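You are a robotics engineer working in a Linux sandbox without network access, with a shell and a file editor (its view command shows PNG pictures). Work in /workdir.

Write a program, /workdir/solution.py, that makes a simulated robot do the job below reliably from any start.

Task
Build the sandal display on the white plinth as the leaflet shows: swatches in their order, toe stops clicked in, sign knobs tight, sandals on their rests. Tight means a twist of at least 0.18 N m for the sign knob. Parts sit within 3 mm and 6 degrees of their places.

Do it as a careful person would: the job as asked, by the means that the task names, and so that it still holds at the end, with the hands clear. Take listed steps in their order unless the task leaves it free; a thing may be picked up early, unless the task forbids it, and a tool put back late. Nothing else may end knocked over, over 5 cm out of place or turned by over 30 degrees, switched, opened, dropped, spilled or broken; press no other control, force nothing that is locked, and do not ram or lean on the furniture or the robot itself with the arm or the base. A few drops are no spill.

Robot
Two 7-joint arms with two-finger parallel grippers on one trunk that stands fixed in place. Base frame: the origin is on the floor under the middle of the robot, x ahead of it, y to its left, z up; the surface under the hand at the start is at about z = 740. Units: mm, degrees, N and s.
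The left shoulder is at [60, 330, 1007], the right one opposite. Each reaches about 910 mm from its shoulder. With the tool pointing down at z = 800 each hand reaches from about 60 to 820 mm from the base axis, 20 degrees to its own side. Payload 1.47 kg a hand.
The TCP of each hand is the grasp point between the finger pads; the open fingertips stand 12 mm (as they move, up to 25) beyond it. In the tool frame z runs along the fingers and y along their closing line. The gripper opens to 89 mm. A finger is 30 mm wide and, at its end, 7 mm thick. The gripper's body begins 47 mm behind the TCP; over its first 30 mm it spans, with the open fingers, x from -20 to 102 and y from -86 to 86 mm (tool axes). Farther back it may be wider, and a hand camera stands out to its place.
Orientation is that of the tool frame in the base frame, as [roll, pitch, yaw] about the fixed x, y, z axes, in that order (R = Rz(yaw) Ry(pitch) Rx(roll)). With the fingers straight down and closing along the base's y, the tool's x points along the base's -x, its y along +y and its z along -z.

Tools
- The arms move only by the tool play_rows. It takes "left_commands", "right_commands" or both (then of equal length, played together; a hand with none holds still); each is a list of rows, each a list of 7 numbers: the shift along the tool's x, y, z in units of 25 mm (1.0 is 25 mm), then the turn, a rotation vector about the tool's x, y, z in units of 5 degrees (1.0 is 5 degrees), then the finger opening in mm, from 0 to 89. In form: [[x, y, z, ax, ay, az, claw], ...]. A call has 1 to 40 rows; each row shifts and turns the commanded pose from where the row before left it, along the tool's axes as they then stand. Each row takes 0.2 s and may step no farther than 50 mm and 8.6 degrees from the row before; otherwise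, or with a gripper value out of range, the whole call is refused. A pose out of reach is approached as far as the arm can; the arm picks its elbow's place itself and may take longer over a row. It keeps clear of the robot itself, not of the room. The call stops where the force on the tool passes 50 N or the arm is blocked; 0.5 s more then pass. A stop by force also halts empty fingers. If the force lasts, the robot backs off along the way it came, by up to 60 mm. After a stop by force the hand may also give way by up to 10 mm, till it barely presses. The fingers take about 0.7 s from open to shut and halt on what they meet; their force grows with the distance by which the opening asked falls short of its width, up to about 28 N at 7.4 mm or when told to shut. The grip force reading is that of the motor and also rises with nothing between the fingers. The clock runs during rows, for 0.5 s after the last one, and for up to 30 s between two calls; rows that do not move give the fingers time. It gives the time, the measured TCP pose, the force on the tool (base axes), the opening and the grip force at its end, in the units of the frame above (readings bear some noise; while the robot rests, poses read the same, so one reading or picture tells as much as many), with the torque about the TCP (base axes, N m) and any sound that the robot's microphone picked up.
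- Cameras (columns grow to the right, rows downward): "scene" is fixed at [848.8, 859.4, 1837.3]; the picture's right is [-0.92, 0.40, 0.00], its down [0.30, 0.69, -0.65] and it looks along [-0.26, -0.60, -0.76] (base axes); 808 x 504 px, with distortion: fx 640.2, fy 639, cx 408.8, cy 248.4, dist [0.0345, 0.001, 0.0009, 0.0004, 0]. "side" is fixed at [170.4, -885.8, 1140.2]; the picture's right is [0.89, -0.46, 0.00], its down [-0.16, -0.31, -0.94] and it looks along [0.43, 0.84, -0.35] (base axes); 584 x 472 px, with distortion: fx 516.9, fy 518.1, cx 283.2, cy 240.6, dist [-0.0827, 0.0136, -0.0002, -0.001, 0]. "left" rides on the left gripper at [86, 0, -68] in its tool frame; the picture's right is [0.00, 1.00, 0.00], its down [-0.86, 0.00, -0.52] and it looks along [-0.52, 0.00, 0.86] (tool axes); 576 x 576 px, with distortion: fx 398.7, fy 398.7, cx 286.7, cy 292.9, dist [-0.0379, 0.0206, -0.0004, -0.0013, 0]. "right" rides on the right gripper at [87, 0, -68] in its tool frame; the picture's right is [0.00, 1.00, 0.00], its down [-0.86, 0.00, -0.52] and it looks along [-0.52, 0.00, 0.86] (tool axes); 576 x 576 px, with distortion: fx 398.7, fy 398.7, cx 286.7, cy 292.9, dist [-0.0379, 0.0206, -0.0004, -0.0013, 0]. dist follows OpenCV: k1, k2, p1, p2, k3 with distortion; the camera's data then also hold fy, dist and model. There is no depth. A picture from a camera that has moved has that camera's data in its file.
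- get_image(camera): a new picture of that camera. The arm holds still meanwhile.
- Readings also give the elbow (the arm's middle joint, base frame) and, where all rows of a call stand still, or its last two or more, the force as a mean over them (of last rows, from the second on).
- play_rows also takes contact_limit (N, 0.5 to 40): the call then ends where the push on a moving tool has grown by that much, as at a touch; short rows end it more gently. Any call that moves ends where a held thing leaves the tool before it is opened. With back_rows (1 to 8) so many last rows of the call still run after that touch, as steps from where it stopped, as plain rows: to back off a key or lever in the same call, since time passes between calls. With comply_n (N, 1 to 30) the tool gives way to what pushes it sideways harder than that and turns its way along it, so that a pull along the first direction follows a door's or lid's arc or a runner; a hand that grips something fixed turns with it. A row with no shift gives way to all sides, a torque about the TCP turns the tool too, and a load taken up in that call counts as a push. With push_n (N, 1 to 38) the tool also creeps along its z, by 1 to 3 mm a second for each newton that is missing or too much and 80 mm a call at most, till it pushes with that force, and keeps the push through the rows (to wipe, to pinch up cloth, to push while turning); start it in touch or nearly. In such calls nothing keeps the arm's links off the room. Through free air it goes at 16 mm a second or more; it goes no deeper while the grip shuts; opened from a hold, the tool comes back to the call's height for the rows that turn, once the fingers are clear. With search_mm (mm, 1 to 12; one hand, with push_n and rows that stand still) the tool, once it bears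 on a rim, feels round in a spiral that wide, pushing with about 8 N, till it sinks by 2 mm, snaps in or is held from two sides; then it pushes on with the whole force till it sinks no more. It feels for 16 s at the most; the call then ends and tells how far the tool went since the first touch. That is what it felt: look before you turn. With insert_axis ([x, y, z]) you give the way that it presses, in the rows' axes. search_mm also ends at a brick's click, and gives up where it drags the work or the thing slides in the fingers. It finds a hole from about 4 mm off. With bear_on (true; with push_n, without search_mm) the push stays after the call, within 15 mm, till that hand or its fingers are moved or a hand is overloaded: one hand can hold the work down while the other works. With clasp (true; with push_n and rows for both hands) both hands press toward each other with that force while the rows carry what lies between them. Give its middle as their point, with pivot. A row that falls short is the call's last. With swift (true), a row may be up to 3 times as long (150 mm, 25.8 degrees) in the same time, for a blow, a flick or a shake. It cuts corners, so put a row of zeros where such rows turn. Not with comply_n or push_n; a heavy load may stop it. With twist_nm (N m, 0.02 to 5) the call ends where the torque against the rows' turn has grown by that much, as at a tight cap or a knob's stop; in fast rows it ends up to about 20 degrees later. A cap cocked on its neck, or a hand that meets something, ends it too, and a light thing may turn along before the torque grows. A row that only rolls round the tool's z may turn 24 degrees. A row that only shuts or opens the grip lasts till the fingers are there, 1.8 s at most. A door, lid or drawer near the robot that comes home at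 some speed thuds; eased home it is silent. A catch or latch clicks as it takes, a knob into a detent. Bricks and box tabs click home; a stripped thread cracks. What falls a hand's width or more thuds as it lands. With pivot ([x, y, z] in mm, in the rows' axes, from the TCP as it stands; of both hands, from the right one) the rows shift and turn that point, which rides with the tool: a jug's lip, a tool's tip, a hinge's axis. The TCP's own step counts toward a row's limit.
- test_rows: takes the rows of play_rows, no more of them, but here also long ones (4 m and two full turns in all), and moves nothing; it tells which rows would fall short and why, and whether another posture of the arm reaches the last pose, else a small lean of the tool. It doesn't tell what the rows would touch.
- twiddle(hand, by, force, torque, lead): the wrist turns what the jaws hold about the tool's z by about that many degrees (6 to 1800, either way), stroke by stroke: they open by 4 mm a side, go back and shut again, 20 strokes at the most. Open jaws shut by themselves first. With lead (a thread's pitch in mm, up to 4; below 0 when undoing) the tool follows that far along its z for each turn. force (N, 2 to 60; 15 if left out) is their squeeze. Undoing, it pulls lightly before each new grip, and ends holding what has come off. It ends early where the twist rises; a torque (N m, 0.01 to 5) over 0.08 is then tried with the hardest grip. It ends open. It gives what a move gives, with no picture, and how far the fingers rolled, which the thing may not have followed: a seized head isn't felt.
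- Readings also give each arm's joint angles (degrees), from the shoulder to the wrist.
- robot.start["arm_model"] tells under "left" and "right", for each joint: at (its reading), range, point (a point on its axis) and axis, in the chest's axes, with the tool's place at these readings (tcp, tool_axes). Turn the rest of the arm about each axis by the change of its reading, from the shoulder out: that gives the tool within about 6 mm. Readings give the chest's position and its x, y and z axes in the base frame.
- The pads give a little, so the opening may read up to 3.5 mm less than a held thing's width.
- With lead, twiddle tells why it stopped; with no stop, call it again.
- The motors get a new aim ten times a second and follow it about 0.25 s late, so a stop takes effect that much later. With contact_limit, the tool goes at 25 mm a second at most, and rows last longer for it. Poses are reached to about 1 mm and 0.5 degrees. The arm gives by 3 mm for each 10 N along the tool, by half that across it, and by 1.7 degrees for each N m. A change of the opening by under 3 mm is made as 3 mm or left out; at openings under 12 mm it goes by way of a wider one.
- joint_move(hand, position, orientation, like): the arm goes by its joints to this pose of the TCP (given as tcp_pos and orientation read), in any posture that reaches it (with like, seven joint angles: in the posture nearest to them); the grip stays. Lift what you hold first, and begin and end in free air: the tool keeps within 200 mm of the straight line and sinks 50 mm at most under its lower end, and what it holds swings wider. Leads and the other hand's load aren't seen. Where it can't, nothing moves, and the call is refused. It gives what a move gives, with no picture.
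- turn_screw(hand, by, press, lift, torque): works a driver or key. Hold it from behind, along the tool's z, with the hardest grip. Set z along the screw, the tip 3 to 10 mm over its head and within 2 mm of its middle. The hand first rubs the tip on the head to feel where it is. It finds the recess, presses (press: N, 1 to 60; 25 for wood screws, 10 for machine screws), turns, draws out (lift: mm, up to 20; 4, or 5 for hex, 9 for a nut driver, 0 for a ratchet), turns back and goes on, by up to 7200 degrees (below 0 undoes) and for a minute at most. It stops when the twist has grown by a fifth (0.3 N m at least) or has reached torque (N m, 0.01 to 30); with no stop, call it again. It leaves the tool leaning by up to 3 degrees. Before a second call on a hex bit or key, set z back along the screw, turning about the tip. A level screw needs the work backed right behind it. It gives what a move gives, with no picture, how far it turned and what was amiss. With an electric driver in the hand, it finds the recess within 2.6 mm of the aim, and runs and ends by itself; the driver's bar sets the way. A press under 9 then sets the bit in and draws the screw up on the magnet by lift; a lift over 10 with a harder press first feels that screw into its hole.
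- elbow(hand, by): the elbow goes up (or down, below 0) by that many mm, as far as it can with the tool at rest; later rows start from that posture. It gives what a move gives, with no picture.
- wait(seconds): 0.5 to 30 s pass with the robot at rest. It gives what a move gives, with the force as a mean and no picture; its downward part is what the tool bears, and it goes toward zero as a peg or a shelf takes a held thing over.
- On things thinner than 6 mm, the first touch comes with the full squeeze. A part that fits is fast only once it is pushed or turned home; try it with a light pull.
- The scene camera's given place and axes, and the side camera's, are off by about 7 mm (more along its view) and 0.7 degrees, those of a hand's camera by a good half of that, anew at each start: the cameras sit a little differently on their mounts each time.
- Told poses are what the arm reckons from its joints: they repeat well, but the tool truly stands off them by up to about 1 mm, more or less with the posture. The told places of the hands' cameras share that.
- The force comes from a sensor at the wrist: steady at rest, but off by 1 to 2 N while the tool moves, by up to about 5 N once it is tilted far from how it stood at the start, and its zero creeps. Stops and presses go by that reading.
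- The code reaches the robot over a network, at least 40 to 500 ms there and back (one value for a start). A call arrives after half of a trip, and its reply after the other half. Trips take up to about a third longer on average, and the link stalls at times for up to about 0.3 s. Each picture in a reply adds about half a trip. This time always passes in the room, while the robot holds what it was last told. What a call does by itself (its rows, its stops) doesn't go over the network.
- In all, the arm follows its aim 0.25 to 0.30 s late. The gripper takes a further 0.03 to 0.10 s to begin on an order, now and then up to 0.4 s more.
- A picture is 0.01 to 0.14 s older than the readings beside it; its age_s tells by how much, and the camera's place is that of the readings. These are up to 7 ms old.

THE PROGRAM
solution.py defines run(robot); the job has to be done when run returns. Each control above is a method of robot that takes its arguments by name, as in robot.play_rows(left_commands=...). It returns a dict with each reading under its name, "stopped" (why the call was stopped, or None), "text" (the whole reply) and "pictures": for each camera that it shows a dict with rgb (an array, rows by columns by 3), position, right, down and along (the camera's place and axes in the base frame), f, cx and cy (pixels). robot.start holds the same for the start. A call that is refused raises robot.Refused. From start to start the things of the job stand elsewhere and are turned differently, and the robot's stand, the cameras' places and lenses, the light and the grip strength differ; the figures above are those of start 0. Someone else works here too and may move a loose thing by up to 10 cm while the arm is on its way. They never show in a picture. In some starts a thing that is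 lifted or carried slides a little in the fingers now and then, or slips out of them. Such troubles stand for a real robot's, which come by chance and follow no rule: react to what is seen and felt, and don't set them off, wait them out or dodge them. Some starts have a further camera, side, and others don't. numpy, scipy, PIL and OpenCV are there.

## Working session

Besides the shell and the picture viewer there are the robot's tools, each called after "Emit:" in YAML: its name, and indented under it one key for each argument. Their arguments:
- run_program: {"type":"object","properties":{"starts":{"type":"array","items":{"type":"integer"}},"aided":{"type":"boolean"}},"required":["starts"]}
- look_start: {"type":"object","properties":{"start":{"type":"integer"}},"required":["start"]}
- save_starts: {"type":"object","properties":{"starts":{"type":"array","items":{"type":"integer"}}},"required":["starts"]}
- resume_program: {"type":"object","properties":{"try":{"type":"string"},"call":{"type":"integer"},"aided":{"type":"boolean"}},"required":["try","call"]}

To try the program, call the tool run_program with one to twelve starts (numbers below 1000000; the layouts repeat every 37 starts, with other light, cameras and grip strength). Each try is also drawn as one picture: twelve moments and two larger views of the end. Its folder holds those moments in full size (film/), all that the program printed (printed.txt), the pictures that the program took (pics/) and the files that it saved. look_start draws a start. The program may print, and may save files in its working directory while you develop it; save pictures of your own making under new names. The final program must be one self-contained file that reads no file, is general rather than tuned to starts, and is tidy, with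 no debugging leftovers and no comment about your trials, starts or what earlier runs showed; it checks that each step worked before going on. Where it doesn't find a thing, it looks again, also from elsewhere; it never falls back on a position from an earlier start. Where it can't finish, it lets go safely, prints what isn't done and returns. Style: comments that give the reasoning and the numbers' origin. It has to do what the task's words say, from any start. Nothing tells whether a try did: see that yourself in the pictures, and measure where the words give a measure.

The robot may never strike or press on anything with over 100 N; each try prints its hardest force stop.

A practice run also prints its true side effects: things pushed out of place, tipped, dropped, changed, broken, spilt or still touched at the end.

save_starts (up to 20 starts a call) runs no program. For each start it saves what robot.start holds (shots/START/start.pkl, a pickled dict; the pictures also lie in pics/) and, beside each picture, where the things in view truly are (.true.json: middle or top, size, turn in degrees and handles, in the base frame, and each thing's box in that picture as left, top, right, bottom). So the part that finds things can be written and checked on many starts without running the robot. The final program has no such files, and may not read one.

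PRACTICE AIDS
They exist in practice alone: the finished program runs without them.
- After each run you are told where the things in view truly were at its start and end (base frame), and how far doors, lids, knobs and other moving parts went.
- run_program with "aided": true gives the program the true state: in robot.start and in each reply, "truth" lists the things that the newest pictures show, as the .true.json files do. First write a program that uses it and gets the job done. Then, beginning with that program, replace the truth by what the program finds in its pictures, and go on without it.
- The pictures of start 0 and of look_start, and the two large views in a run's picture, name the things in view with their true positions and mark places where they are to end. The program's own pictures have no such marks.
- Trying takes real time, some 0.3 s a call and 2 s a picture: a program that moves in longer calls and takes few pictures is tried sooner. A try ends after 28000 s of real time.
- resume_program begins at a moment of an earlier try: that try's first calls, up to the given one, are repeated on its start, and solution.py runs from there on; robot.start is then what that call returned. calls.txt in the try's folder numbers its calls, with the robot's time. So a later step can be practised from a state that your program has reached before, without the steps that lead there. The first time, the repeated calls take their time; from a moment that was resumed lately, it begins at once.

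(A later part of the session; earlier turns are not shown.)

```bash
cd /workdir; cat src/a_geometry.py src/b_models.py
```

```text
import functools
import itertools

import cv2
import numpy as np
from scipy.optimize import linear_sum_assignment
from scipy.spatial import ConvexHull
from scipy.spatial.transform import Rotation

# ----------------------------------------------------------------------------------------------
# Geometry. Poses are 4x4 matrices in mm; most helpers also take stacks of them.
# ----------------------------------------------------------------------------------------------

X, Y, Z = np.eye(3)


def unit(v):
    v = np.asarray(v, float)
    return v / np.maximum(np.linalg.norm(v, axis=-1, keepdims=True), 1e-9)


def wrap(degrees):
    return (degrees + 180.0) % 360.0 - 180.0


def angle(a, b):
    return np.degrees(np.arccos(np.clip((unit(a) * unit(b)).sum(-1), -1, 1)))


def spin(vector):
    """Rotation matrix of a rotation vector in degrees."""
    return Rotation.from_rotvec(np.asarray(vector, float), degrees=True).as_matrix()


def spin_of(R):
    return Rotation.from_matrix(R).as_rotvec(degrees=True)


def pose(p=(0, 0, 0), R=np.eye(3)):
    p, R = np.asarray(p, float), np.asarray(R, float)
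    T = np.zeros(np.broadcast_shapes(p.shape[:-1], R.shape[:-2]) + (4, 4))
    T[..., :3, :3], T[..., :3, 3], T[..., 3, 3] = R, p, 1
    return T


def inverse(T):
    return np.linalg.inv(T)


def apply(T, points):
    return np.asarray(points, float) @ T[:3, :3].T + T[:3, 3]


def shifted(T, by):
    return pose(T[..., :3, 3] + by, T[..., :3, :3])


def turned(T, R, about):
    """T after the rotation R about a point, both given in the base frame."""
    return pose(about + R @ (T[:3, 3] - about), R @ T[:3, :3])


def swing(a, b):
    """Rotation vector of the shortest turn that takes direction a to direction b."""
    return unit(np.cross(a, b)) * np.asarray(angle(a, b))[..., None]


def yaw_of(T):
    return np.degrees(np.arctan2(T[..., 1, 0], T[..., 0, 0]))


def box(x, y, z, frame=np.eye(4)):
    """A list of one box, from its ranges in a frame. A box is 5 rows: middle, half sizes, axes."""
    limits = np.sort(np.array([x, y, z], float), axis=1)
    half = (limits[:, 1] - limits[:, 0]) / 2
    return np.array([[apply(frame, limits.mean(1)), half, *frame[:3, :3].T]])


def drum(radius, z):
    """Four boxes whose union is the octagon round an upright cylinder."""
    side = radius * np.tan(np.pi / 8)
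    return np.vstack([box((-radius, radius), (-side, side), z, pose(R=spin(Z * a)))
                      for a in (0, 45, 90, 135)])


def moved(boxes, T):
    """The boxes at pose T; a stack of n poses gives n lists."""
    out = boxes @ np.swapaxes(T[..., None, :3, :3], -1, -2)
    out[..., 0, :] += T[..., None, :3, 3]
    out[..., 1, :] = boxes[:, 1]
    return out


def grown(boxes, by):
    out = boxes.copy()
    out[..., 1, :] = np.maximum(out[..., 1, :] + by, 0.05)
    return out


def corners(boxes):
    signs = np.array([[x, y, z] for x in (-1, 1) for y in (-1, 1) for z in (-1, 1)])
    return boxes[:, None, 0] + (signs * boxes[:, None, 1]) @ boxes[:, 2:]


def box_gaps(a, b):
    """Gap between paired boxes by their 15 separating axes; below 0 they overlap."""
    R = a[:, 2:] @ np.swapaxes(b[:, 2:], 1, 2)
    t = np.einsum('nij,nj->ni', a[:, 2:], b[:, 0] - a[:, 0])
    size, ha, hb = np.abs(R), a[:, 1], b[:, 1]
    faces_a = np.abs(t) - ha - np.einsum('nij,nj->ni', size, hb)
    faces_b = np.abs(np.einsum('nij,ni->nj', R, t)) - hb - np.einsum('nij,ni->nj', size, ha)
    i, j = [1, 2, 0], [2, 0, 1]
    edges = (np.abs(t[:, j, None] * R[:, i] - t[:, i, None] * R[:, j])
             - ha[:, i, None] * size[:, j] - ha[:, j, None] * size[:, i]
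             - hb[:, None, i] * size[:, :, j] - hb[:, None, j] * size[:, :, i])
    sine = np.sqrt(np.maximum(1 - R * R, 1e-9))
    edges = np.where(sine > 0.05, edges / sine, -np.inf)
    return np.maximum(np.maximum(faces_a.max(1), faces_b.max(1)), edges.max((1, 2)))


def clearance(movers, obstacles, cap=25.0):
    """For each of n lists of boxes, its least gap to the obstacles, counted up to cap."""
    out = np.full(len(movers), float(cap))
    if not len(movers) or not len(obstacles):
        return out
    flat = movers.reshape(-1, 5, 3)
    span, reach = (np.einsum('ni,nij->nj', b[:, 1], np.abs(b[:, 2:])) for b in (flat, obstacles))
    near = np.ones((len(flat), len(obstacles)), bool)
    for k in range(3):
        near &= np.abs(flat[:, None, 0, k] - obstacles[:, 0, k]) < span[:, None, k] + reach[:, k] + cap
    i, j = np.nonzero(near)
    for at in range(0, len(i), 50000):
        part = slice(at, at + 50000)
        np.minimum.at(out, i[part] // movers.shape[1], box_gaps(flat[i[part]], obstacles[j[part]]))
    return out


def ray_lengths(origins, directions, boxes):
    """How many times its direction vector each ray runs till it meets a box (inf if never)."""
    if not len(boxes):
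        return np.full(len(directions), np.inf)
    axes = boxes[:, 2:].reshape(-1, 3).T
    start = (np.atleast_2d(origins) @ axes).reshape(-1, len(boxes), 3)
    start = start - np.einsum('kij,kj->ki', boxes[:, 2:], boxes[:, 0])
    step = (directions @ axes).reshape(-1, len(boxes), 3)
    step = np.where(np.abs(step) < 1e-9, 1e-9, step)
    middle, half = -start / step, boxes[:, 1] / np.abs(step)
    enter, leave = (middle - half).max(2), (middle + half).min(2)
    return np.where((enter < leave) & (leave > 0), np.maximum(enter, 0), np.inf).min(1)

# ----------------------------------------------------------------------------------------------
# Models of the kit. All sizes are the parts' own, measured in close-up pictures and by touch.
# A part's frame has its origin in the middle of its foot and z up, as it sits in the display.
# ----------------------------------------------------------------------------------------------


def ring(radius, z, at=(0, 0), count=24):
    a = np.arange(count) * 2 * np.pi / count
    return np.c_[at[0] + radius * np.cos(a), at[1] + radius * np.sin(a), np.full(count, z)]


def oblong(x, y, z, at=(0, 0)):
    """The corners, counter-clockwise, of a level rectangle with the half sizes x and y."""
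    return np.array([[at[0] + i * x, at[1] + j * y, z] for i, j in ((1, -1), (1, 1), (-1, 1), (-1, -1))])


def hull_planes(points):
    return np.unique(ConvexHull(points).equations.round(4), axis=0)


class Solid:
    """A body stretched over a stack of outlines, as edges with the faces to either side."""

    def __init__(self, outlines, colour=None):
        v = np.array(outlines, float)
        after = np.roll(v, -1, axis=1)
        side = unit(np.cross(after[1:] - v[:-1], v[1:] - after[:-1]))
        caps = [np.tile(unit(np.cross(v[k], after[k]).sum(0)) * sign, (1, v.shape[1], 1))
                for k, sign in ((0, -1), (-1, 1))]
        faces = np.vstack([caps[0], side, caps[1]])
        groups = ((v, v[:-1]), (after, v[1:]), (faces[:-1], side), (faces[1:], np.roll(side, 1, axis=1)))
        self.start, self.end, self.face_a, self.face_b = (np.vstack(g).reshape(-1, 3) for g in groups)
        self.sharp = angle(self.face_a, self.face_b) > 50
        self.colour, self.hole = colour, False
        self.planes = hull_planes(v.reshape(-1, 3))            # what lies behind these is hidden


class Band(Solid):
    """A strap: an arch between two outlines. It is open, so its rims count as outlines on its face."""

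    def __init__(self, first, second, colour):
        super().__init__([first, second], colour)
        count = len(first)
        near, far = slice(0, count), slice(count, 2 * count)
        self.face_a[near], self.face_b[far] = self.face_b[near], self.face_a[far]
        self.start[far], self.end[far] = self.end[far].copy(), self.start[far].copy()
        for name in ('start', 'end', 'face_a', 'face_b', 'sharp'):
            setattr(self, name, np.delete(getattr(self, name), [count - 1, 2 * count - 1], axis=0))


class Mark:
    """An outline on a face, counter-clockwise as seen from outside: a hole's rim, for one."""

    def __init__(self, outline, colour=None):
        self.start = np.array(outline, float)
        self.end = np.roll(self.start, -1, axis=0)
        self.face_a = self.face_b = np.tile(unit(np.cross(self.start, self.end).sum(0)), (len(self.start), 1))
        self.sharp = np.ones(len(self.start), bool)
        self.colour, self.hole, self.planes = colour, colour is None, None


def turned_solid(profile, colour):
    return Solid([ring(radius, z) for radius, z in profile], colour)


def block(x, y, z, colour=None, at=(0, 0)):
    return Solid([oblong(x, y, z[0], at), oblong(x, y, z[1], at)], colour)


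class Shape:
    """What the cameras match (points along the edges) and what the planner avoids (boxes).

    Parts that come in pairs share one shape, which tells that either may stand in for the other."""

    def __init__(self, pieces, boxes, spacing=2.5):
        self.pieces, self.boxes = pieces, boxes
        rows = []
        for index, piece in enumerate(pieces):
            for a, b, *faces, sharp in zip(piece.start, piece.end, piece.face_a, piece.face_b, piece.sharp):
                count = max(1, round(np.linalg.norm(b - a) / spacing))
                rows += [[*(a + (b - a) * (k + 0.5) / count), *((b - a) / count), *faces[0], *faces[1],
                          sharp, piece.hole, index] for k in range(count)]
        rows = np.array(rows)
        self.points, self.steps, self.face_a, self.face_b = np.split(rows[:, :12], 4, axis=1)
        self.sharp, self.hole, self.piece = rows[:, 12] > 0, rows[:, 13] > 0, rows[:, 14].astype(int)
        self.mark = self.sharp & (self.face_a == self.face_b).all(1)
        self.vertices = np.vstack([piece.start for piece in pieces])
        self.middle = (self.vertices.min(0) + self.vertices.max(0)) / 2
        self.size = np.ptp(self.vertices, axis=0)


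# The kit's frame lies in the middle of the plinth's top, x away from the robot, y to its left.
BOARD_Z, TABLE_Z = -16.0, -25.0
BOARD_X, BOARD_Y = (-169.0, 189.0), (-439.0, 439.0)
WELLS = [(59.0 - 46 * k, 122.4) for k in range(5)]            # from far to near
RECESS = (-132.0, -114.3)
POST_Y, POLE_X, POLE_Y = 50.0, 138.5, 118.0
RACK_Y, PEG_Y = 410.0, 325.0
SEAT_DEPTH = 8.0                                              # of the wells and the recess


TABLE_TOP = box((-197, 560), (-900, 472), (-55, TABLE_Z))


def plinth_shape():
    pieces = [block(155, 145, (BOARD_Z, 0), 'white'), Mark(oblong(12.4, 25.4, 0, RECESS))]
    pieces += [Mark(ring(13.4, 0, well)) for well in WELLS]
    for side in (1, -1):
        pieces += [Mark(oblong(8.3, 8.3, 22.5, (0, side * POST_Y))),
                   Mark(oblong(6.3, 6.3, 27, (POLE_X, side * POLE_Y)))]
    return Shape(pieces, box((-155, 155), (-145, 145), (-40, 0)), spacing=4)


def fixture_boxes():
    """Table, board, plinth with its sockets, and the racks and stands that the parts come in."""
    boxes = [box((-600, 900), (-1200, 1200), (-100, TABLE_Z)), box(BOARD_X, BOARD_Y, (-40, BOARD_Z)),
             box((-155, 155), (-145, 145), (-40, 0)),
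             box((143.5, 151), (240, 369), (-40, -2)), box((166, 173.5), (240, 369), (-40, -2)),
             box((-157, -133), (378, 436), (-40, -2))]
    for side in (1, -1):
        for x, y, half, top in ((0, POST_Y, 12, 22.5), (POLE_X, POLE_Y, 10, 27),
                                (-9.5, PEG_Y, 14, -4), (-9.5, PEG_Y, 4.5, 12)):
            boxes.append(box((x - half, x + half), (side * y - half, side * y + half), (-40, top)))
        boxes.append(box((-59, 99), (side * RACK_Y - 16, side * RACK_Y + 16), (-40, 6)))
    return np.vstack(boxes)


def floor_height(x, y):
    """Height of table, board or plinth at places in the kit's frame."""
    on_board = (x > BOARD_X[0]) & (x < BOARD_X[1]) & (y > BOARD_Y[0]) & (y < BOARD_Y[1])
    return np.select([(np.abs(x) < 155) & (np.abs(y) < 145), on_board], [0.0, BOARD_Z], TABLE_Z)


def swatch_shape(colour):
    """A drum with a chamfered foot and a domed top."""
    profile = [(11.5, 0), (12.85, 1.3), (12.85, 19.5), (11.7, 22.2), (8.85, 23.2), (3.2, 23.9)]
    return Shape([turned_solid(profile, colour)], drum(13, (0, 24)), spacing=1.5)


def holder_shape():
    return Shape([block(11.8, 24.8, (0, 26), 'black'), Mark(oblong(1.3, 22.5, 26))],
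                 box((-12, 12), (-25, 25), (0, 26)))


def ticket_shape():
    return Shape([block(1, 22, (0, 42), 'yellow')], box((-1, 1), (-22, 22), (0, 42)))


def post_shape(height):
    return Shape([block(8, 8, (0, height)), block(4.5, 4.5, (height, height + 18))],
                 np.vstack([box((-8, 8), (-8, 8), (0, height)), box((-4.5, 4.5), (-4.5, 4.5), (height, height + 18))]))


@functools.cache
def pole_shape():
    rod = Solid([ring(2.5, z, count=12) for z in (134, 205)])
    return Shape([block(6, 6, (0, 134)), rod],
                 np.vstack([box((-6, 6), (-6, 6), (0, 134)), box((-2.5, 2.5), (-2.5, 2.5), (134, 205))]), spacing=4)


REST_SLOPE, REST_KINK = 10.4, -115.0


def rest_top(x):
    """Height of a rest's top over the foot of its boss: a slope that ends in a level toe."""
    return 26.0 + np.maximum(x, REST_KINK) * np.tan(np.radians(REST_SLOPE))


TOE_HOLE = np.array([-127.0, 0.0, rest_top(-127.0)])


@functools.cache
def rest_shape():
    def on_top(outline, by=0.0):
        return np.c_[outline[:, :2], rest_top(outline[:, 0]) + by]

    corner = ring(22, 0, count=20)
    outline = np.vstack([corner[:6] + (78.2, 5, 0), (REST_KINK, 27, 0), corner[5:11] + (-118.4, 5, 0),
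                         corner[10:16] + (-118.4, -5, 0), (REST_KINK, -27, 0),
                         corner[[15, 16, 17, 18, 19, 0]] + (78.2, -5, 0)])
    plate = Solid([on_top(outline, -8.2), on_top(outline)], 'brown')
    plate.planes = hull_planes(plate.start[plate.start[:, 0] >= REST_KINK])
    pieces = [plate, block(15.5, 15.5, (0, 15), 'brown'),
              Mark(on_top(oblong(5, 5, 0))), Mark(on_top(ring(3.1, 0, TOE_HOLE, 12)))]
    boxes = [box((-118, 102), (-27, 27), (-8, 0), pose((0, 0, rest_top(0)), spin(Y * -REST_SLOPE))),
             box((-140, -112), (-27, 27), (TOE_HOLE[2] - 8, TOE_HOLE[2])), box((-15.5, 15.5), (-15.5, 15.5), (0, 20))]
    return Shape(pieces, np.vstack(boxes), spacing=4)


@functools.cache
def stop_shape():
    """The origin is at the shoulder, which comes to lie on the rest; the pin points down."""
    profile = [(6.35, 0), (6.35, 21.5), (5.6, 23.3), (4, 24)]
    return Shape([turned_solid(profile, 'brass'), turned_solid([(2.2, -8.5), (2.9, -6), (2.9, 0)], 'brass')],
                 np.vstack([drum(6.35, (0, 24)), box((-3, 3), (-3, 3), (-8.5, 0))]), spacing=1.5)


def sign_shape():
    holes = [Mark(ring(3.5, 56, (0, side * POLE_Y), 12)) for side in (1, -1)]
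    holes += [Mark(ring(3.5, 0, (0, side * POLE_Y), 12)[::-1]) for side in (1, -1)]
    return Shape([block(7, 132, (0, 56), 'teal')] + holes, box((-7, 7), (-132, 132), (0, 56)), spacing=5)


@functools.cache
def knob_shape():
    pieces = [turned_solid([(13.3, 6), (13.3, 19.4), (12.7, 20)], 'black'), turned_solid([(7.5, 0), (7.5, 6)], 'black'),
              Mark(ring(3.1, 20, count=12)), Mark(ring(3.1, 0, count=12)[::-1])]
    return Shape(pieces, np.vstack([drum(13.4, (6, 20)), drum(7.5, (0, 6))]), spacing=2)


# The left sandal's insole, counter-clockwise from the toe's tip, and its height along x.
INSOLE = np.array([(-113, -9), (-110, -17.5), (-102.5, -25.5), (-91.5, -31), (-77, -34.5), (-61, -36.5), (-44, -35.5),
                   (-31, -32.5), (-16, -27), (-1, -22), (17, -20.5), (34, -22), (54, -25), (90, -24.5), (101, -19),
                   (108.5, -11.5), (112, -0.5), (108.5, 12), (99.5, 18.5), (87, 23), (49, 27), (14, 30.5), (-1, 32),
                   (-21, 35), (-41, 36.5), (-61, 35), (-77, 31), (-92, 23.5), (-103, 14.5), (-111, 2)])
INSOLE_HEIGHT = ((-112, -60, 20, 112), (11, 8, 13.4, 16))
# The edges of its two straps: x at the inner foot, x at the outer foot, y of both feet, height.
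STRAPS = np.array([[(-74.4, -69.5, -37.1, 35.4, 34.2), (-42.9, -37.5, -37, 35.8, 40.4)],
                   [(-25.8, -23.6, -23.5, 33.3, 46.7), (10.5, 13, -23.7, 33.2, 51)]])


def sandal_waist(side):
    """Behind the straps the sole's edges run parallel, 51 mm apart and 5 degrees askew."""
    return pose((33, 1.8 * side, 0), spin(Z * -4.6 * side))


def sandal_shape(side):
    """The sandal of the left rest (side 1) or its mirror image for the right one (side -1)."""
    def mirrored(outline):
        return (outline * (1, side, 1))[::side]

    def arch(x_in, x_out, y_in, y_out, height):
        a = np.radians(np.linspace(0, 180, 15))
        across = (1 + np.sign(np.cos(a)) * np.abs(np.cos(a)) ** 0.83) / 2
        return mirrored(np.c_[x_in + (x_out - x_in) * across, y_in + (y_out - y_in) * across,
                              14 + (height - 14) * np.abs(np.sin(a)) ** 0.83])

    pieces = [Mark(mirrored(np.c_[INSOLE, np.interp(INSOLE[:, 0], *INSOLE_HEIGHT)]), 'tan')]
    pieces += [Band(arch(*front), arch(*back), 'white') for front, back in STRAPS]
    boxes = [box(x, np.multiply(y, side), z) for x, y, z in (
        ((-115, -92), (-33, 25), (0, 11)), ((-92, -20), (-39, 39), (0, 11)), ((-20, 14), (-29, 36), (0, 14)),
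        ((56, 115), (-27, 28), (0, 16)), ((-74, -37), (-37, 36), (11, 40)), ((-26, 13), (-24, 33), (11, 51)))]
    return Shape(pieces, np.vstack(boxes + [box((-23, 23), (-26, 26), (0, 15), sandal_waist(side))]), spacing=4)


# The swatches' colours as the leaflet prints them.
PRINTED = dict(blue=(48, 58, 84), red=(120, 54, 46), green=(64, 79, 47), black=(40, 37, 33), yellow=(136, 105, 48))


def on_leaflet(across, up):
    """Points of the leaflet's face, from shares of its 424 x 302 mm; it leans back by 29.5 degrees."""
    across, up = np.broadcast_arrays(across, up)
    return np.c_[302 * up * np.sin(np.radians(29.5)), 424 * (0.5 - across), 302 * up * np.cos(np.radians(29.5))]


def leaflet_shape():
    """Its edge, the dark plan "from above" and some of the frames round its steps."""
    pieces = [Mark(on_leaflet((left, right, right, left), (low, low, high, high))) for left, right, low, high in (
        (0.7095, 0.865, 0.0335, 0.2665), (0, 1, 0, 1), (0.023, 0.215, 0.027, 0.9), (0.407, 0.6, 0.321, 0.9),
        (0.6, 0.978, 0.027, 0.321), (0.023, 0.791, 0.611, 0.9))]
    for piece in pieces[1:]:
        piece.hole = False
    return Shape(pieces, box((0, 150), (-212, 212), (0, 302), pose(R=spin(Y * 29.5))), spacing=8)
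```

```bash
cd /workdir; cat src/d_body.py src/e_arm.py
```

```text
# ----------------------------------------------------------------------------------------------
# The robot's body, as boxes in the tool frame (z along the fingers, x toward the hand camera).
# ----------------------------------------------------------------------------------------------

DOWN = np.diag([1.0, -1.0, -1.0])
CAMERA = pose((86.5, 0, -68), np.array([[0, 1, 0], [-0.855, 0, -0.518], [-0.518, 0, 0.855]]).T)
UPPER_ARM, FOREARM = 297.7, 351.2            # from the joint positions in robot.start['arm_model']
WRIST_BACK, WRIST_OFFSET = 247.0, 76.0

# The stated outline of the hand, grown by 3 to 5 mm: palm, motor housing, plug, camera, wrist.
HAND_BOXES = np.vstack([box((-30, 30), (-53, 53), (-90, -45)), box((-41, 41), (-53, 53), (-150, -90)),
                        box((-61, -30), (-20, 20), (-126, -79)), box((68, 111), (-26, 26), (-110, -58)),
                        box((30, 105), (-22, 22), (-165, -95)), box((-46, 46), (-46, 46), (-300, -150))])


def fingertip(opening):
    """How far the fingertips stand beyond the TCP; they swing outward as the fingers shut."""
    return np.interp(opening, (0, 12, 26, 40, 60, 89), (24.5, 25.4, 25.3, 24.4, 21.2, 12.5))


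def finger_boxes(opening, other=None):
    """Per finger: the thin end of the pad, its thick part, and two boxes round the links.

    With another opening, the boxes cover the fingers' whole way between the two."""
    narrow, wide = sorted((opening, opening if other is None else other))
    tip, inner, gap = max(fingertip(narrow), fingertip(wide)), narrow / 2, wide / 2
    knuckle = np.interp(wide, (0, 26, 55, 89), (52, 62, 73, 84)) + 2
    parts = (((-15, 15), (inner, gap + 7), (tip - 13, tip)), ((-15, 15), (inner, gap + 13.5), (tip - 46, tip - 13)),
             ((-11, 11), (inner, gap + 31), (tip - 58, tip - 38)), ((-11, 11), (0, knuckle), (-90, tip - 54)))
    return np.vstack([box(x, np.multiply(y, side), z) for side in (1, -1) for x, y, z in parts])


def hand_boxes(opening, other=None):
    return np.vstack([HAND_BOXES, finger_boxes(opening, other)])


def backed(tool, mm):
    """The tool drawn back along its fingers."""
    return shifted(tool, -mm * tool[..., :3, 2])


def tool_axes(heading, lean=0.0, roll=0.0):
    """Fingers down with the camera toward heading; lean swings the fingers toward the camera."""
    heading, lean, roll = (np.asarray(a, float)[..., None] for a in np.broadcast_arrays(heading, lean, roll))
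    return spin(Z * heading) @ spin(Y * -lean) @ spin(X * roll) @ DOWN


def heading_and_tilt(R):
    """A tool orientation as a heading about the vertical followed by one tilt (a rotation vector)."""
    tilt = swing(-Z, R[..., :3, 2])
    return yaw_of(spin(-tilt) @ R[..., :3, :3]), tilt


class Posture:
    """Where an arm would be, elbow up, for a stack of tool poses.

    The arm picks its own elbow, so this only ranks poses; test_rows has the last word."""

    def __init__(self, shoulder, tools):
        x, z = tools[:, :3, 0], tools[:, :3, 2]
        flange = tools[:, :3, 3] - WRIST_BACK * z
        out = unit((flange - shoulder) * (1, 1, 0))
        left = np.cross(Z, out)
        forearm = unit(out - 0.6 * Z)
        for _ in range(2):
            hinge = np.cross(forearm, z)
            hinge = hinge * np.sign((hinge * left).sum(1, keepdims=True) + 1e-9) + 0.3 * left
            offset = unit(np.cross(z, hinge))
            self.hinge = np.cross(offset, z)
            self.wrist = flange - WRIST_OFFSET * offset
            self.stretch = np.linalg.norm(self.wrist - shoulder, axis=1)
            line = unit(self.wrist - shoulder)
            up = unit(Z - line * line[:, 2:])
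            along = (UPPER_ARM ** 2 - FOREARM ** 2 + self.stretch ** 2) / (2 * self.stretch)
            rise = np.sqrt(np.maximum(UPPER_ARM ** 2 - along ** 2, 0))
            self.elbow = shoulder + line * along[:, None] + up * rise[:, None]
            forearm = unit(self.wrist - self.elbow - up * 77.5)      # its axis passes over the elbow
        self.bend = angle(forearm, z) * np.sign((np.cross(forearm, z) * left).sum(1))
        self.span = np.linalg.norm((self.wrist - shoulder)[:, :2], axis=1)
        self.roll = np.degrees(np.arctan2(-(np.cross(offset, x) * z).sum(1), (offset * x).sum(1)))

    def strain(self):
        """0 for an easy pose, about 1 at the edge of what the arm can do, inf beyond it."""
        strain = (ramp(self.stretch, 600, 645) + ramp(self.span, 260, 170) + ramp(np.abs(self.roll), 140, 180)
                  + ramp(self.bend, 115, 150) + 0.4 * ramp(np.abs(self.bend), 20, 0))
        return np.where((self.stretch > 644) | (self.span < 150), np.inf, strain)

    def boxes(self):
        """The forearm: 44 mm in radius, and wider along the wrist's hinge, which it holds from one side."""
        return limb_boxes(self.elbow, self.wrist, (78, 44), self.hinge)


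def limb_boxes(a, b, half, across=None):
    """One box for each pair of joints a, b, round the link between them, with two half widths."""
    z = unit(b - a)
    x = unit(np.cross(z, Z + 1e-3 * X if across is None else np.cross(across, z)))
    half = np.c_[np.tile(half, (len(a), 1)), np.linalg.norm(b - a, axis=1) / 2 + 0.8 * half[1]]
    return np.stack([(a + b) / 2, half, x, np.cross(z, x), z], axis=1)
# ----------------------------------------------------------------------------------------------
# Moving. Ways are planned round the known things and put to test_rows before they are played.
# ----------------------------------------------------------------------------------------------

ROW_MM, ROW_DEGREES = 48.0, 8.3        # just under the 50 mm and 8.6 degrees that a row may take
WIDE_OPEN = 89.0


class Trouble(Exception):
    """A step did not go as planned; the caller may look again and retry."""


class Stance:
    """A tool pose as position, tilt and a heading that is not wrapped, so that it tells the way round."""

    def __init__(self, p, heading, tilt):
        self.p, self.heading, self.tilt = np.asarray(p, float), heading, tilt

    @staticmethod
    def near(T, heading):
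        own, tilt = heading_and_tilt(T)
        return Stance(T[:3, 3], heading + wrap(own - heading), tilt)

    def at(self, p):
        return Stance(p, self.heading, self.tilt)

    def vector(self):
        """A degree counts as 3 mm: what it moves the hand's body, which lies some 170 mm behind the TCP."""
        return np.r_[self.p, 3 * self.heading, 3 * self.tilt[:2]]

    @staticmethod
    def of(vector):
        return Stance(vector[:3], vector[3] / 3, np.r_[vector[4:] / 3, 0])

    def turn_to(self, other):
        """The most that the tool turns on the way; the two motions add up the more, the more it is tilted."""
        about, over = abs(other.heading - self.heading), np.linalg.norm(other.tilt - self.tilt)
        lean = np.radians(min(90, max(np.linalg.norm(self.tilt), np.linalg.norm(other.tilt))))
        return np.sqrt(about ** 2 + over ** 2 + 2 * about * over * np.sin(lean))

    def seconds_to(self, other):
        return 0.2 * max(np.linalg.norm(other.p - self.p) / ROW_MM, self.turn_to(other) / ROW_DEGREES)

    def poses_to(self, other, mm, degrees):
        """The poses on the straight way there, at most so far apart, without this one."""
        count = int(np.ceil(max(np.linalg.norm(other.p - self.p) / mm, self.turn_to(other) / degrees, 1)))
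        t = np.arange(1, count + 1)[:, None] / count
        headings = self.heading + t[:, 0] * (other.heading - self.heading)
        return pose(self.p + t * (other.p - self.p), spin(self.tilt + t * (other.tilt - self.tilt)) @ tool_axes(headings))


def rows_through(start, poses, opening):
    steps = inverse(np.concatenate([[start], poses[:-1]])) @ poses
    return np.c_[steps[:, :3, 3] / 25, spin_of(steps[:, :3, :3]) / 5, np.full(len(steps), opening)].tolist()


class Link:
    """The calls to the robot, and its latest readings."""

    def __init__(self, robot):
        self.robot, self.reading, self.snaps = robot, dict(robot.start), 0

    def call(self, name, **arguments):
        try:
            reply = getattr(self.robot, name)(**arguments)
        except self.robot.Refused as refusal:
            raise Trouble(f'{name} was refused: {refusal}') from None
        self.reading.update(reply)
        self.snaps += 'heard: snap' in reply['text']
        trace(name, arguments, reply)  #DEV
        return reply


class Arm:
    def __init__(self, link, name):
        self.link, self.name, self.side = link, name, 1 if name == 'left' else -1
        start = link.robot.start
        model = start['arm_model'][name]
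        self.shoulder = np.array(start['chest position']) + np.array(model['point'][0]) @ np.array(start['chest axes'])
        self.roll_sign = -np.sign(np.dot(model['axis'][6], model['tool_axes'][2]))
        self.seat = Seat()
        self.opening = WIDE_OPEN
        self.part, self.held = None, None      # what it holds, and that part's pose in the tool frame
        self.span = 0.0                        # how wide that part is
        self.source = self.target = None       # the places that it came from and is bound for

    def read(self, what):
        return np.array(self.link.reading[f'{self.name}_{what}'], float)

    def told(self):
        return pose(self.read('tcp_pos'), Rotation.from_euler('xyz', self.read('orientation'), degrees=True).as_matrix())

    def tool(self):
        return shifted(self.told(), self.seat.offset)

    def width(self):
        return float(self.read('gripper_width'))

    def holds(self):
        """The opening reads up to 3.5 mm less than the width of a held thing."""
        return max(self.span - 4.0, 0.6) < self.width() < self.span + 2.0

    def bearing(self, p):
        return np.degrees(np.arctan2(p[..., 1] - self.shoulder[1], p[..., 0] - self.shoulder[0]))

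    def stance(self):
        """The last joint tells which way round the hand has come to its heading."""
        T = self.tool()
        return Stance.near(T, self.bearing(T[:3, 3]) + self.roll_sign * self.read('joint angles')[6])

    def stances(self, T):
        """The ways round to a pose: one, or two where the last joint comes near its ends."""
        roll, bearing = Posture(self.shoulder, T[None]).roll[0], self.bearing(T[:3, 3])
        rolls = [roll] + ([roll - 360 * np.sign(roll)] if abs(roll) > 165 else [])
        return [Stance.near(T, bearing + r) for r in rolls]

    def body(self, tool, hand, elbow=None):
        """The whole arm at a pose, with room to spare, for the other arm to keep clear of."""
        posture = Posture(self.shoulder, tool[None])
        elbow = posture.elbow if elbow is None else elbow[None]
        return np.vstack([moved(hand, tool), limb_boxes(self.shoulder[None], elbow, (70, 70)),
                          limb_boxes(elbow, posture.wrist, (78, 70))])

    def own_boxes(self, with_load=True):
        return self.body(self.tool(), self.hand() if with_load else hand_boxes(self.width()), self.read('elbow'))

    def hand(self):
        """The boxes of the hand as it is, with what it holds."""
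        load = [moved(self.part.shape.boxes, self.held)] if self.part else []
        return np.vstack([hand_boxes(self.width())] + load)

    def room(self, poses, hand, obstacles):
        """Clearance and strain of the arm with these hand boxes at each of the poses."""
        posture = Posture(self.shoulder, poses)
        boxes = np.concatenate([moved(hand, poses), posture.boxes()[:, None]], axis=1)
        return clearance(boxes, obstacles), posture.strain()

    def route(self, start, goal, leaving, arriving, obstacles):
        """The lowest free way: out of the one place, across, and into the other. None if there is none.

        leaving and arriving are the hand's boxes; the fingers may move after the way's first leg.
        Low ways keep a drop harmless. Across, 12 mm of room allow for corners that the arm cuts."""
        def free(a, b, need=12.0, hand=arriving):
            gaps, strain = self.room(a.poses_to(b, 15, 5), hand, obstacles)
            return gaps.min() >= need and np.isfinite(strain).all()

        def exits(end, height, hand):
            rise = height - end.p[2]
            if rise < 1:
                return [end]
            here = end.poses_to(end, 1, 1)
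            need = min(4.0, self.room(here, hand, obstacles)[0][0] - 0.5)
            inward = unit((self.shoulder - end.p) * (1, 1, 0))
            ways = [Z, here[0, :3, 2] / min(here[0, 2, 2], -0.4), Z + 0.6 * inward, Z + 1.5 * inward]
            tops = (end.at(end.p + rise * way) for way in ways)
            return [top for top in tops if free(end, top, need, hand)][:2]

        if self.room(start.poses_to(start, 1, 1), arriving, obstacles)[0][0] > 4 and free(start, goal):
            return [start, start, goal]
        base = max(start.p[2], goal.p[2])
        for height in base + np.array([0, 20, 45, 75, 110, 150, 200, 260, 320]):
            entries = exits(goal, height, arriving)
            for a in exits(start, height, leaving) if entries else ():
                if self.room(a.poses_to(a, 1, 1), arriving, obstacles)[0][0] < 4:
                    continue
                for b in entries:
                    if free(a, b):
                        return [start, a, b, goal]
                    middle = (a.p + b.p) / 2
                    middle[:2] = self.shoulder[:2] + 420 * unit((middle - self.shoulder)[:2])
                    via = Stance(middle, (a.heading + b.heading) / 2, (a.tilt + b.tilt) / 2)
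                    if free(a, via) and free(via, b):
                        return [start, a, via, b, goal]
        return None

    def detour(self, start, goal, leaving, arriving, obstacles, tries):
        """A way where the plain ones are blocked: two random trees grow from its ends till they meet."""
        ends = np.array([start.vector(), goal.vector()])
        tight, strain = np.stack([self.room(end.poses_to(end, 1, 1), hand, obstacles)
                                  for end, hand in ((start, leaving), (goal, arriving))], axis=1)
        if np.isinf(strain[1]):
            return None

        def advance(a, b):
            """The last free point on the straight way from a to b. The room asked for grows away from the ends."""
            poses = Stance.of(a).poses_to(Stance.of(b), 10, 3.5)
            points = np.linspace(a, b, len(poses) + 1)
            need = np.minimum(9, tight - 0.7 + 0.1 * np.linalg.norm(points[1:] - ends[:, None], axis=2)).min(0)
            gaps, strain = self.room(poses, leaving if (a == ends[0]).all() else arriving, obstacles)
            return points[np.cumprod((gaps >= need) & np.isfinite(strain)).sum()]

        def grow(tree, toward):
            """A tree is a list of ways from its root; this adds one and returns it."""
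            way = tree[np.linalg.norm([way[-1] - toward for way in tree], axis=1).argmin()]
            point = advance(way[-1], toward)
            if (point != way[-1]).any() and (way is not trees[0][0] or fingers_fit(point)):
                tree.append(way + [point])
                return tree[-1]
            return way

        def fingers_fit(point):
            return self.room(Stance.of(point).poses_to(Stance.of(point), 1, 1), arriving, obstacles)[0][0] > 4

        trees, dice = [[[end]] for end in ends], np.random.default_rng(tries)
        for k in range(tries):
            own, other = trees[k % 2], trees[1 - k % 2]
            near = own[dice.integers(len(own))][-1] if dice.random() < 0.7 else dice.dirichlet((1, 1)) @ ends
            first = grow(own, near + dice.normal((0, 0, 30, 0, 0, 0), (70, 70, 50, 60, 35, 35)) * dice.uniform(0.4, 1.6))
            second = grow(other, first[-1])
            if (first[-1] == second[-1]).all():
                points = (first + second[-2::-1])[::1 if k % 2 == 0 else -1]
                way = points[:2]
                while way[-1] is not points[-1]:               # leave out every corner that can be cut
                    at = next(i for i, point in enumerate(points) if point is way[-1])
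                    way.append(next((point for point in points[:at + 1:-1] if (advance(way[-1], point) == point).all()),
                                    points[at + 1]))
                return [Stance.of(point) for point in way]
        return None

    def reaches(self, way):
        """Whether the arm can follow these stances, the first of which is its present one."""
        for mm, degrees in ((150, 25), (300, 50)):
            poses = np.concatenate([a.poses_to(b, mm, degrees) for a, b in zip(way, way[1:]) if a is not b])
            if len(poses) <= 40:
                break
        try:
            reply = self.link.robot.test_rows(**{f'{self.name}_commands': rows_through(self.tool(), poses, self.opening)})
        except self.link.robot.Refused:
            return False
        return 'fall short' not in reply['text']

    def play(self, rows, **options):
        for at in range(0, len(rows), 40):
            reply = self.link.call('play_rows', **{f'{self.name}_commands': rows[at:at + 40]}, **options)
            if reply['stopped']:
                break
        return reply

    def still(self, count=1):
        return [[0.0] * 6 + [float(self.opening)]] * count

    def follow(self, way, opening=None):
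        """Play a way. Still rows at each corner let the arm, which lags by 0.3 s, catch up.

        The arm swings its elbow round as the hand turns, so long turns pause to raise it again."""
        rows, last, turn = [], self.tool(), 0.0
        for leg, (a, b) in enumerate(zip(way, way[1:])):
            if leg == 1 and opening not in (None, self.opening):
                self.opening = opening
                rows += self.still()
            if a.seconds_to(b) < 1e-4:
                continue
            poses = a.poses_to(b, ROW_MM, ROW_DEGREES)
            for piece in np.array_split(poses, max(1, int(np.ceil(a.turn_to(b) / 130)))):
                rows += rows_through(last, piece, self.opening) + self.still(2)
                last, turn = piece[-1], turn + a.turn_to(b) * len(piece) / len(poses)
                if turn > 50:
                    self.play_to(rows, last)
                    self.raise_elbow()
                    rows, turn = [], 0.0
        if rows:
            self.play_to(rows, last)

    def play_to(self, rows, T):
        stopped = self.play(rows)['stopped']
        if stopped or np.linalg.norm((self.tool() - T)[:3, 3]) > 15:
            raise Trouble(f"the {self.name} arm did not get there: {stopped or 'it fell short'}")

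    def raise_elbow(self):
        sunk = Posture(self.shoulder, self.tool()[None]).elbow[0, 2] - self.read('elbow')[2]
        if sunk > 25:
            self.link.call('elbow', hand=self.name, by=float(sunk - 5))

    def straight_to(self, T, mm=ROW_MM, **options):
        """A short straight move from the measured pose."""
        here = self.stance()
        poses = here.poses_to(Stance.near(T, here.heading), mm, ROW_DEGREES * min(1.0, mm / 15))
        return self.play(rows_through(self.tool(), poses, self.opening) + self.still(), **options)

    def settle(self, T, within=0.4):
        """Take out what a move has missed; each landing scatters by some tenths of a millimetre."""
        for _ in range(3):
            miss = inverse(self.tool()) @ T
            if np.linalg.norm(miss[:3, 3]) < within and np.linalg.norm(spin_of(miss[:3, :3])) < within:
                return
            self.straight_to(T)

    def shift_rows(self, by, mm):
        count = max(1, int(np.ceil(np.linalg.norm(by) / mm)))
        return [[*(self.tool()[:3, :3].T @ by / count / 25).tolist(), 0.0, 0.0, 0.0, float(self.opening)]] * count

    def shift(self, by, mm=ROW_MM, **options):
        """Shift the commanded pose, in base axes."""
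        return self.play(self.shift_rows(np.asarray(by, float), mm), **options)

    def press(self, direction, newtons, **options):
        return self.play(self.still(4), push_n=newtons, insert_axis=(self.tool()[:3, :3].T @ direction).tolist(), **options)

    def grip(self, opening):
        self.opening = float(np.clip(opening, 0, WIDE_OPEN))
        return self.play(self.still(2))

    def view(self):
        reply = self.link.call('get_image', camera=self.name)
        return View(reply['pictures'][self.name], self.told(), self.width(), self.seat)
```

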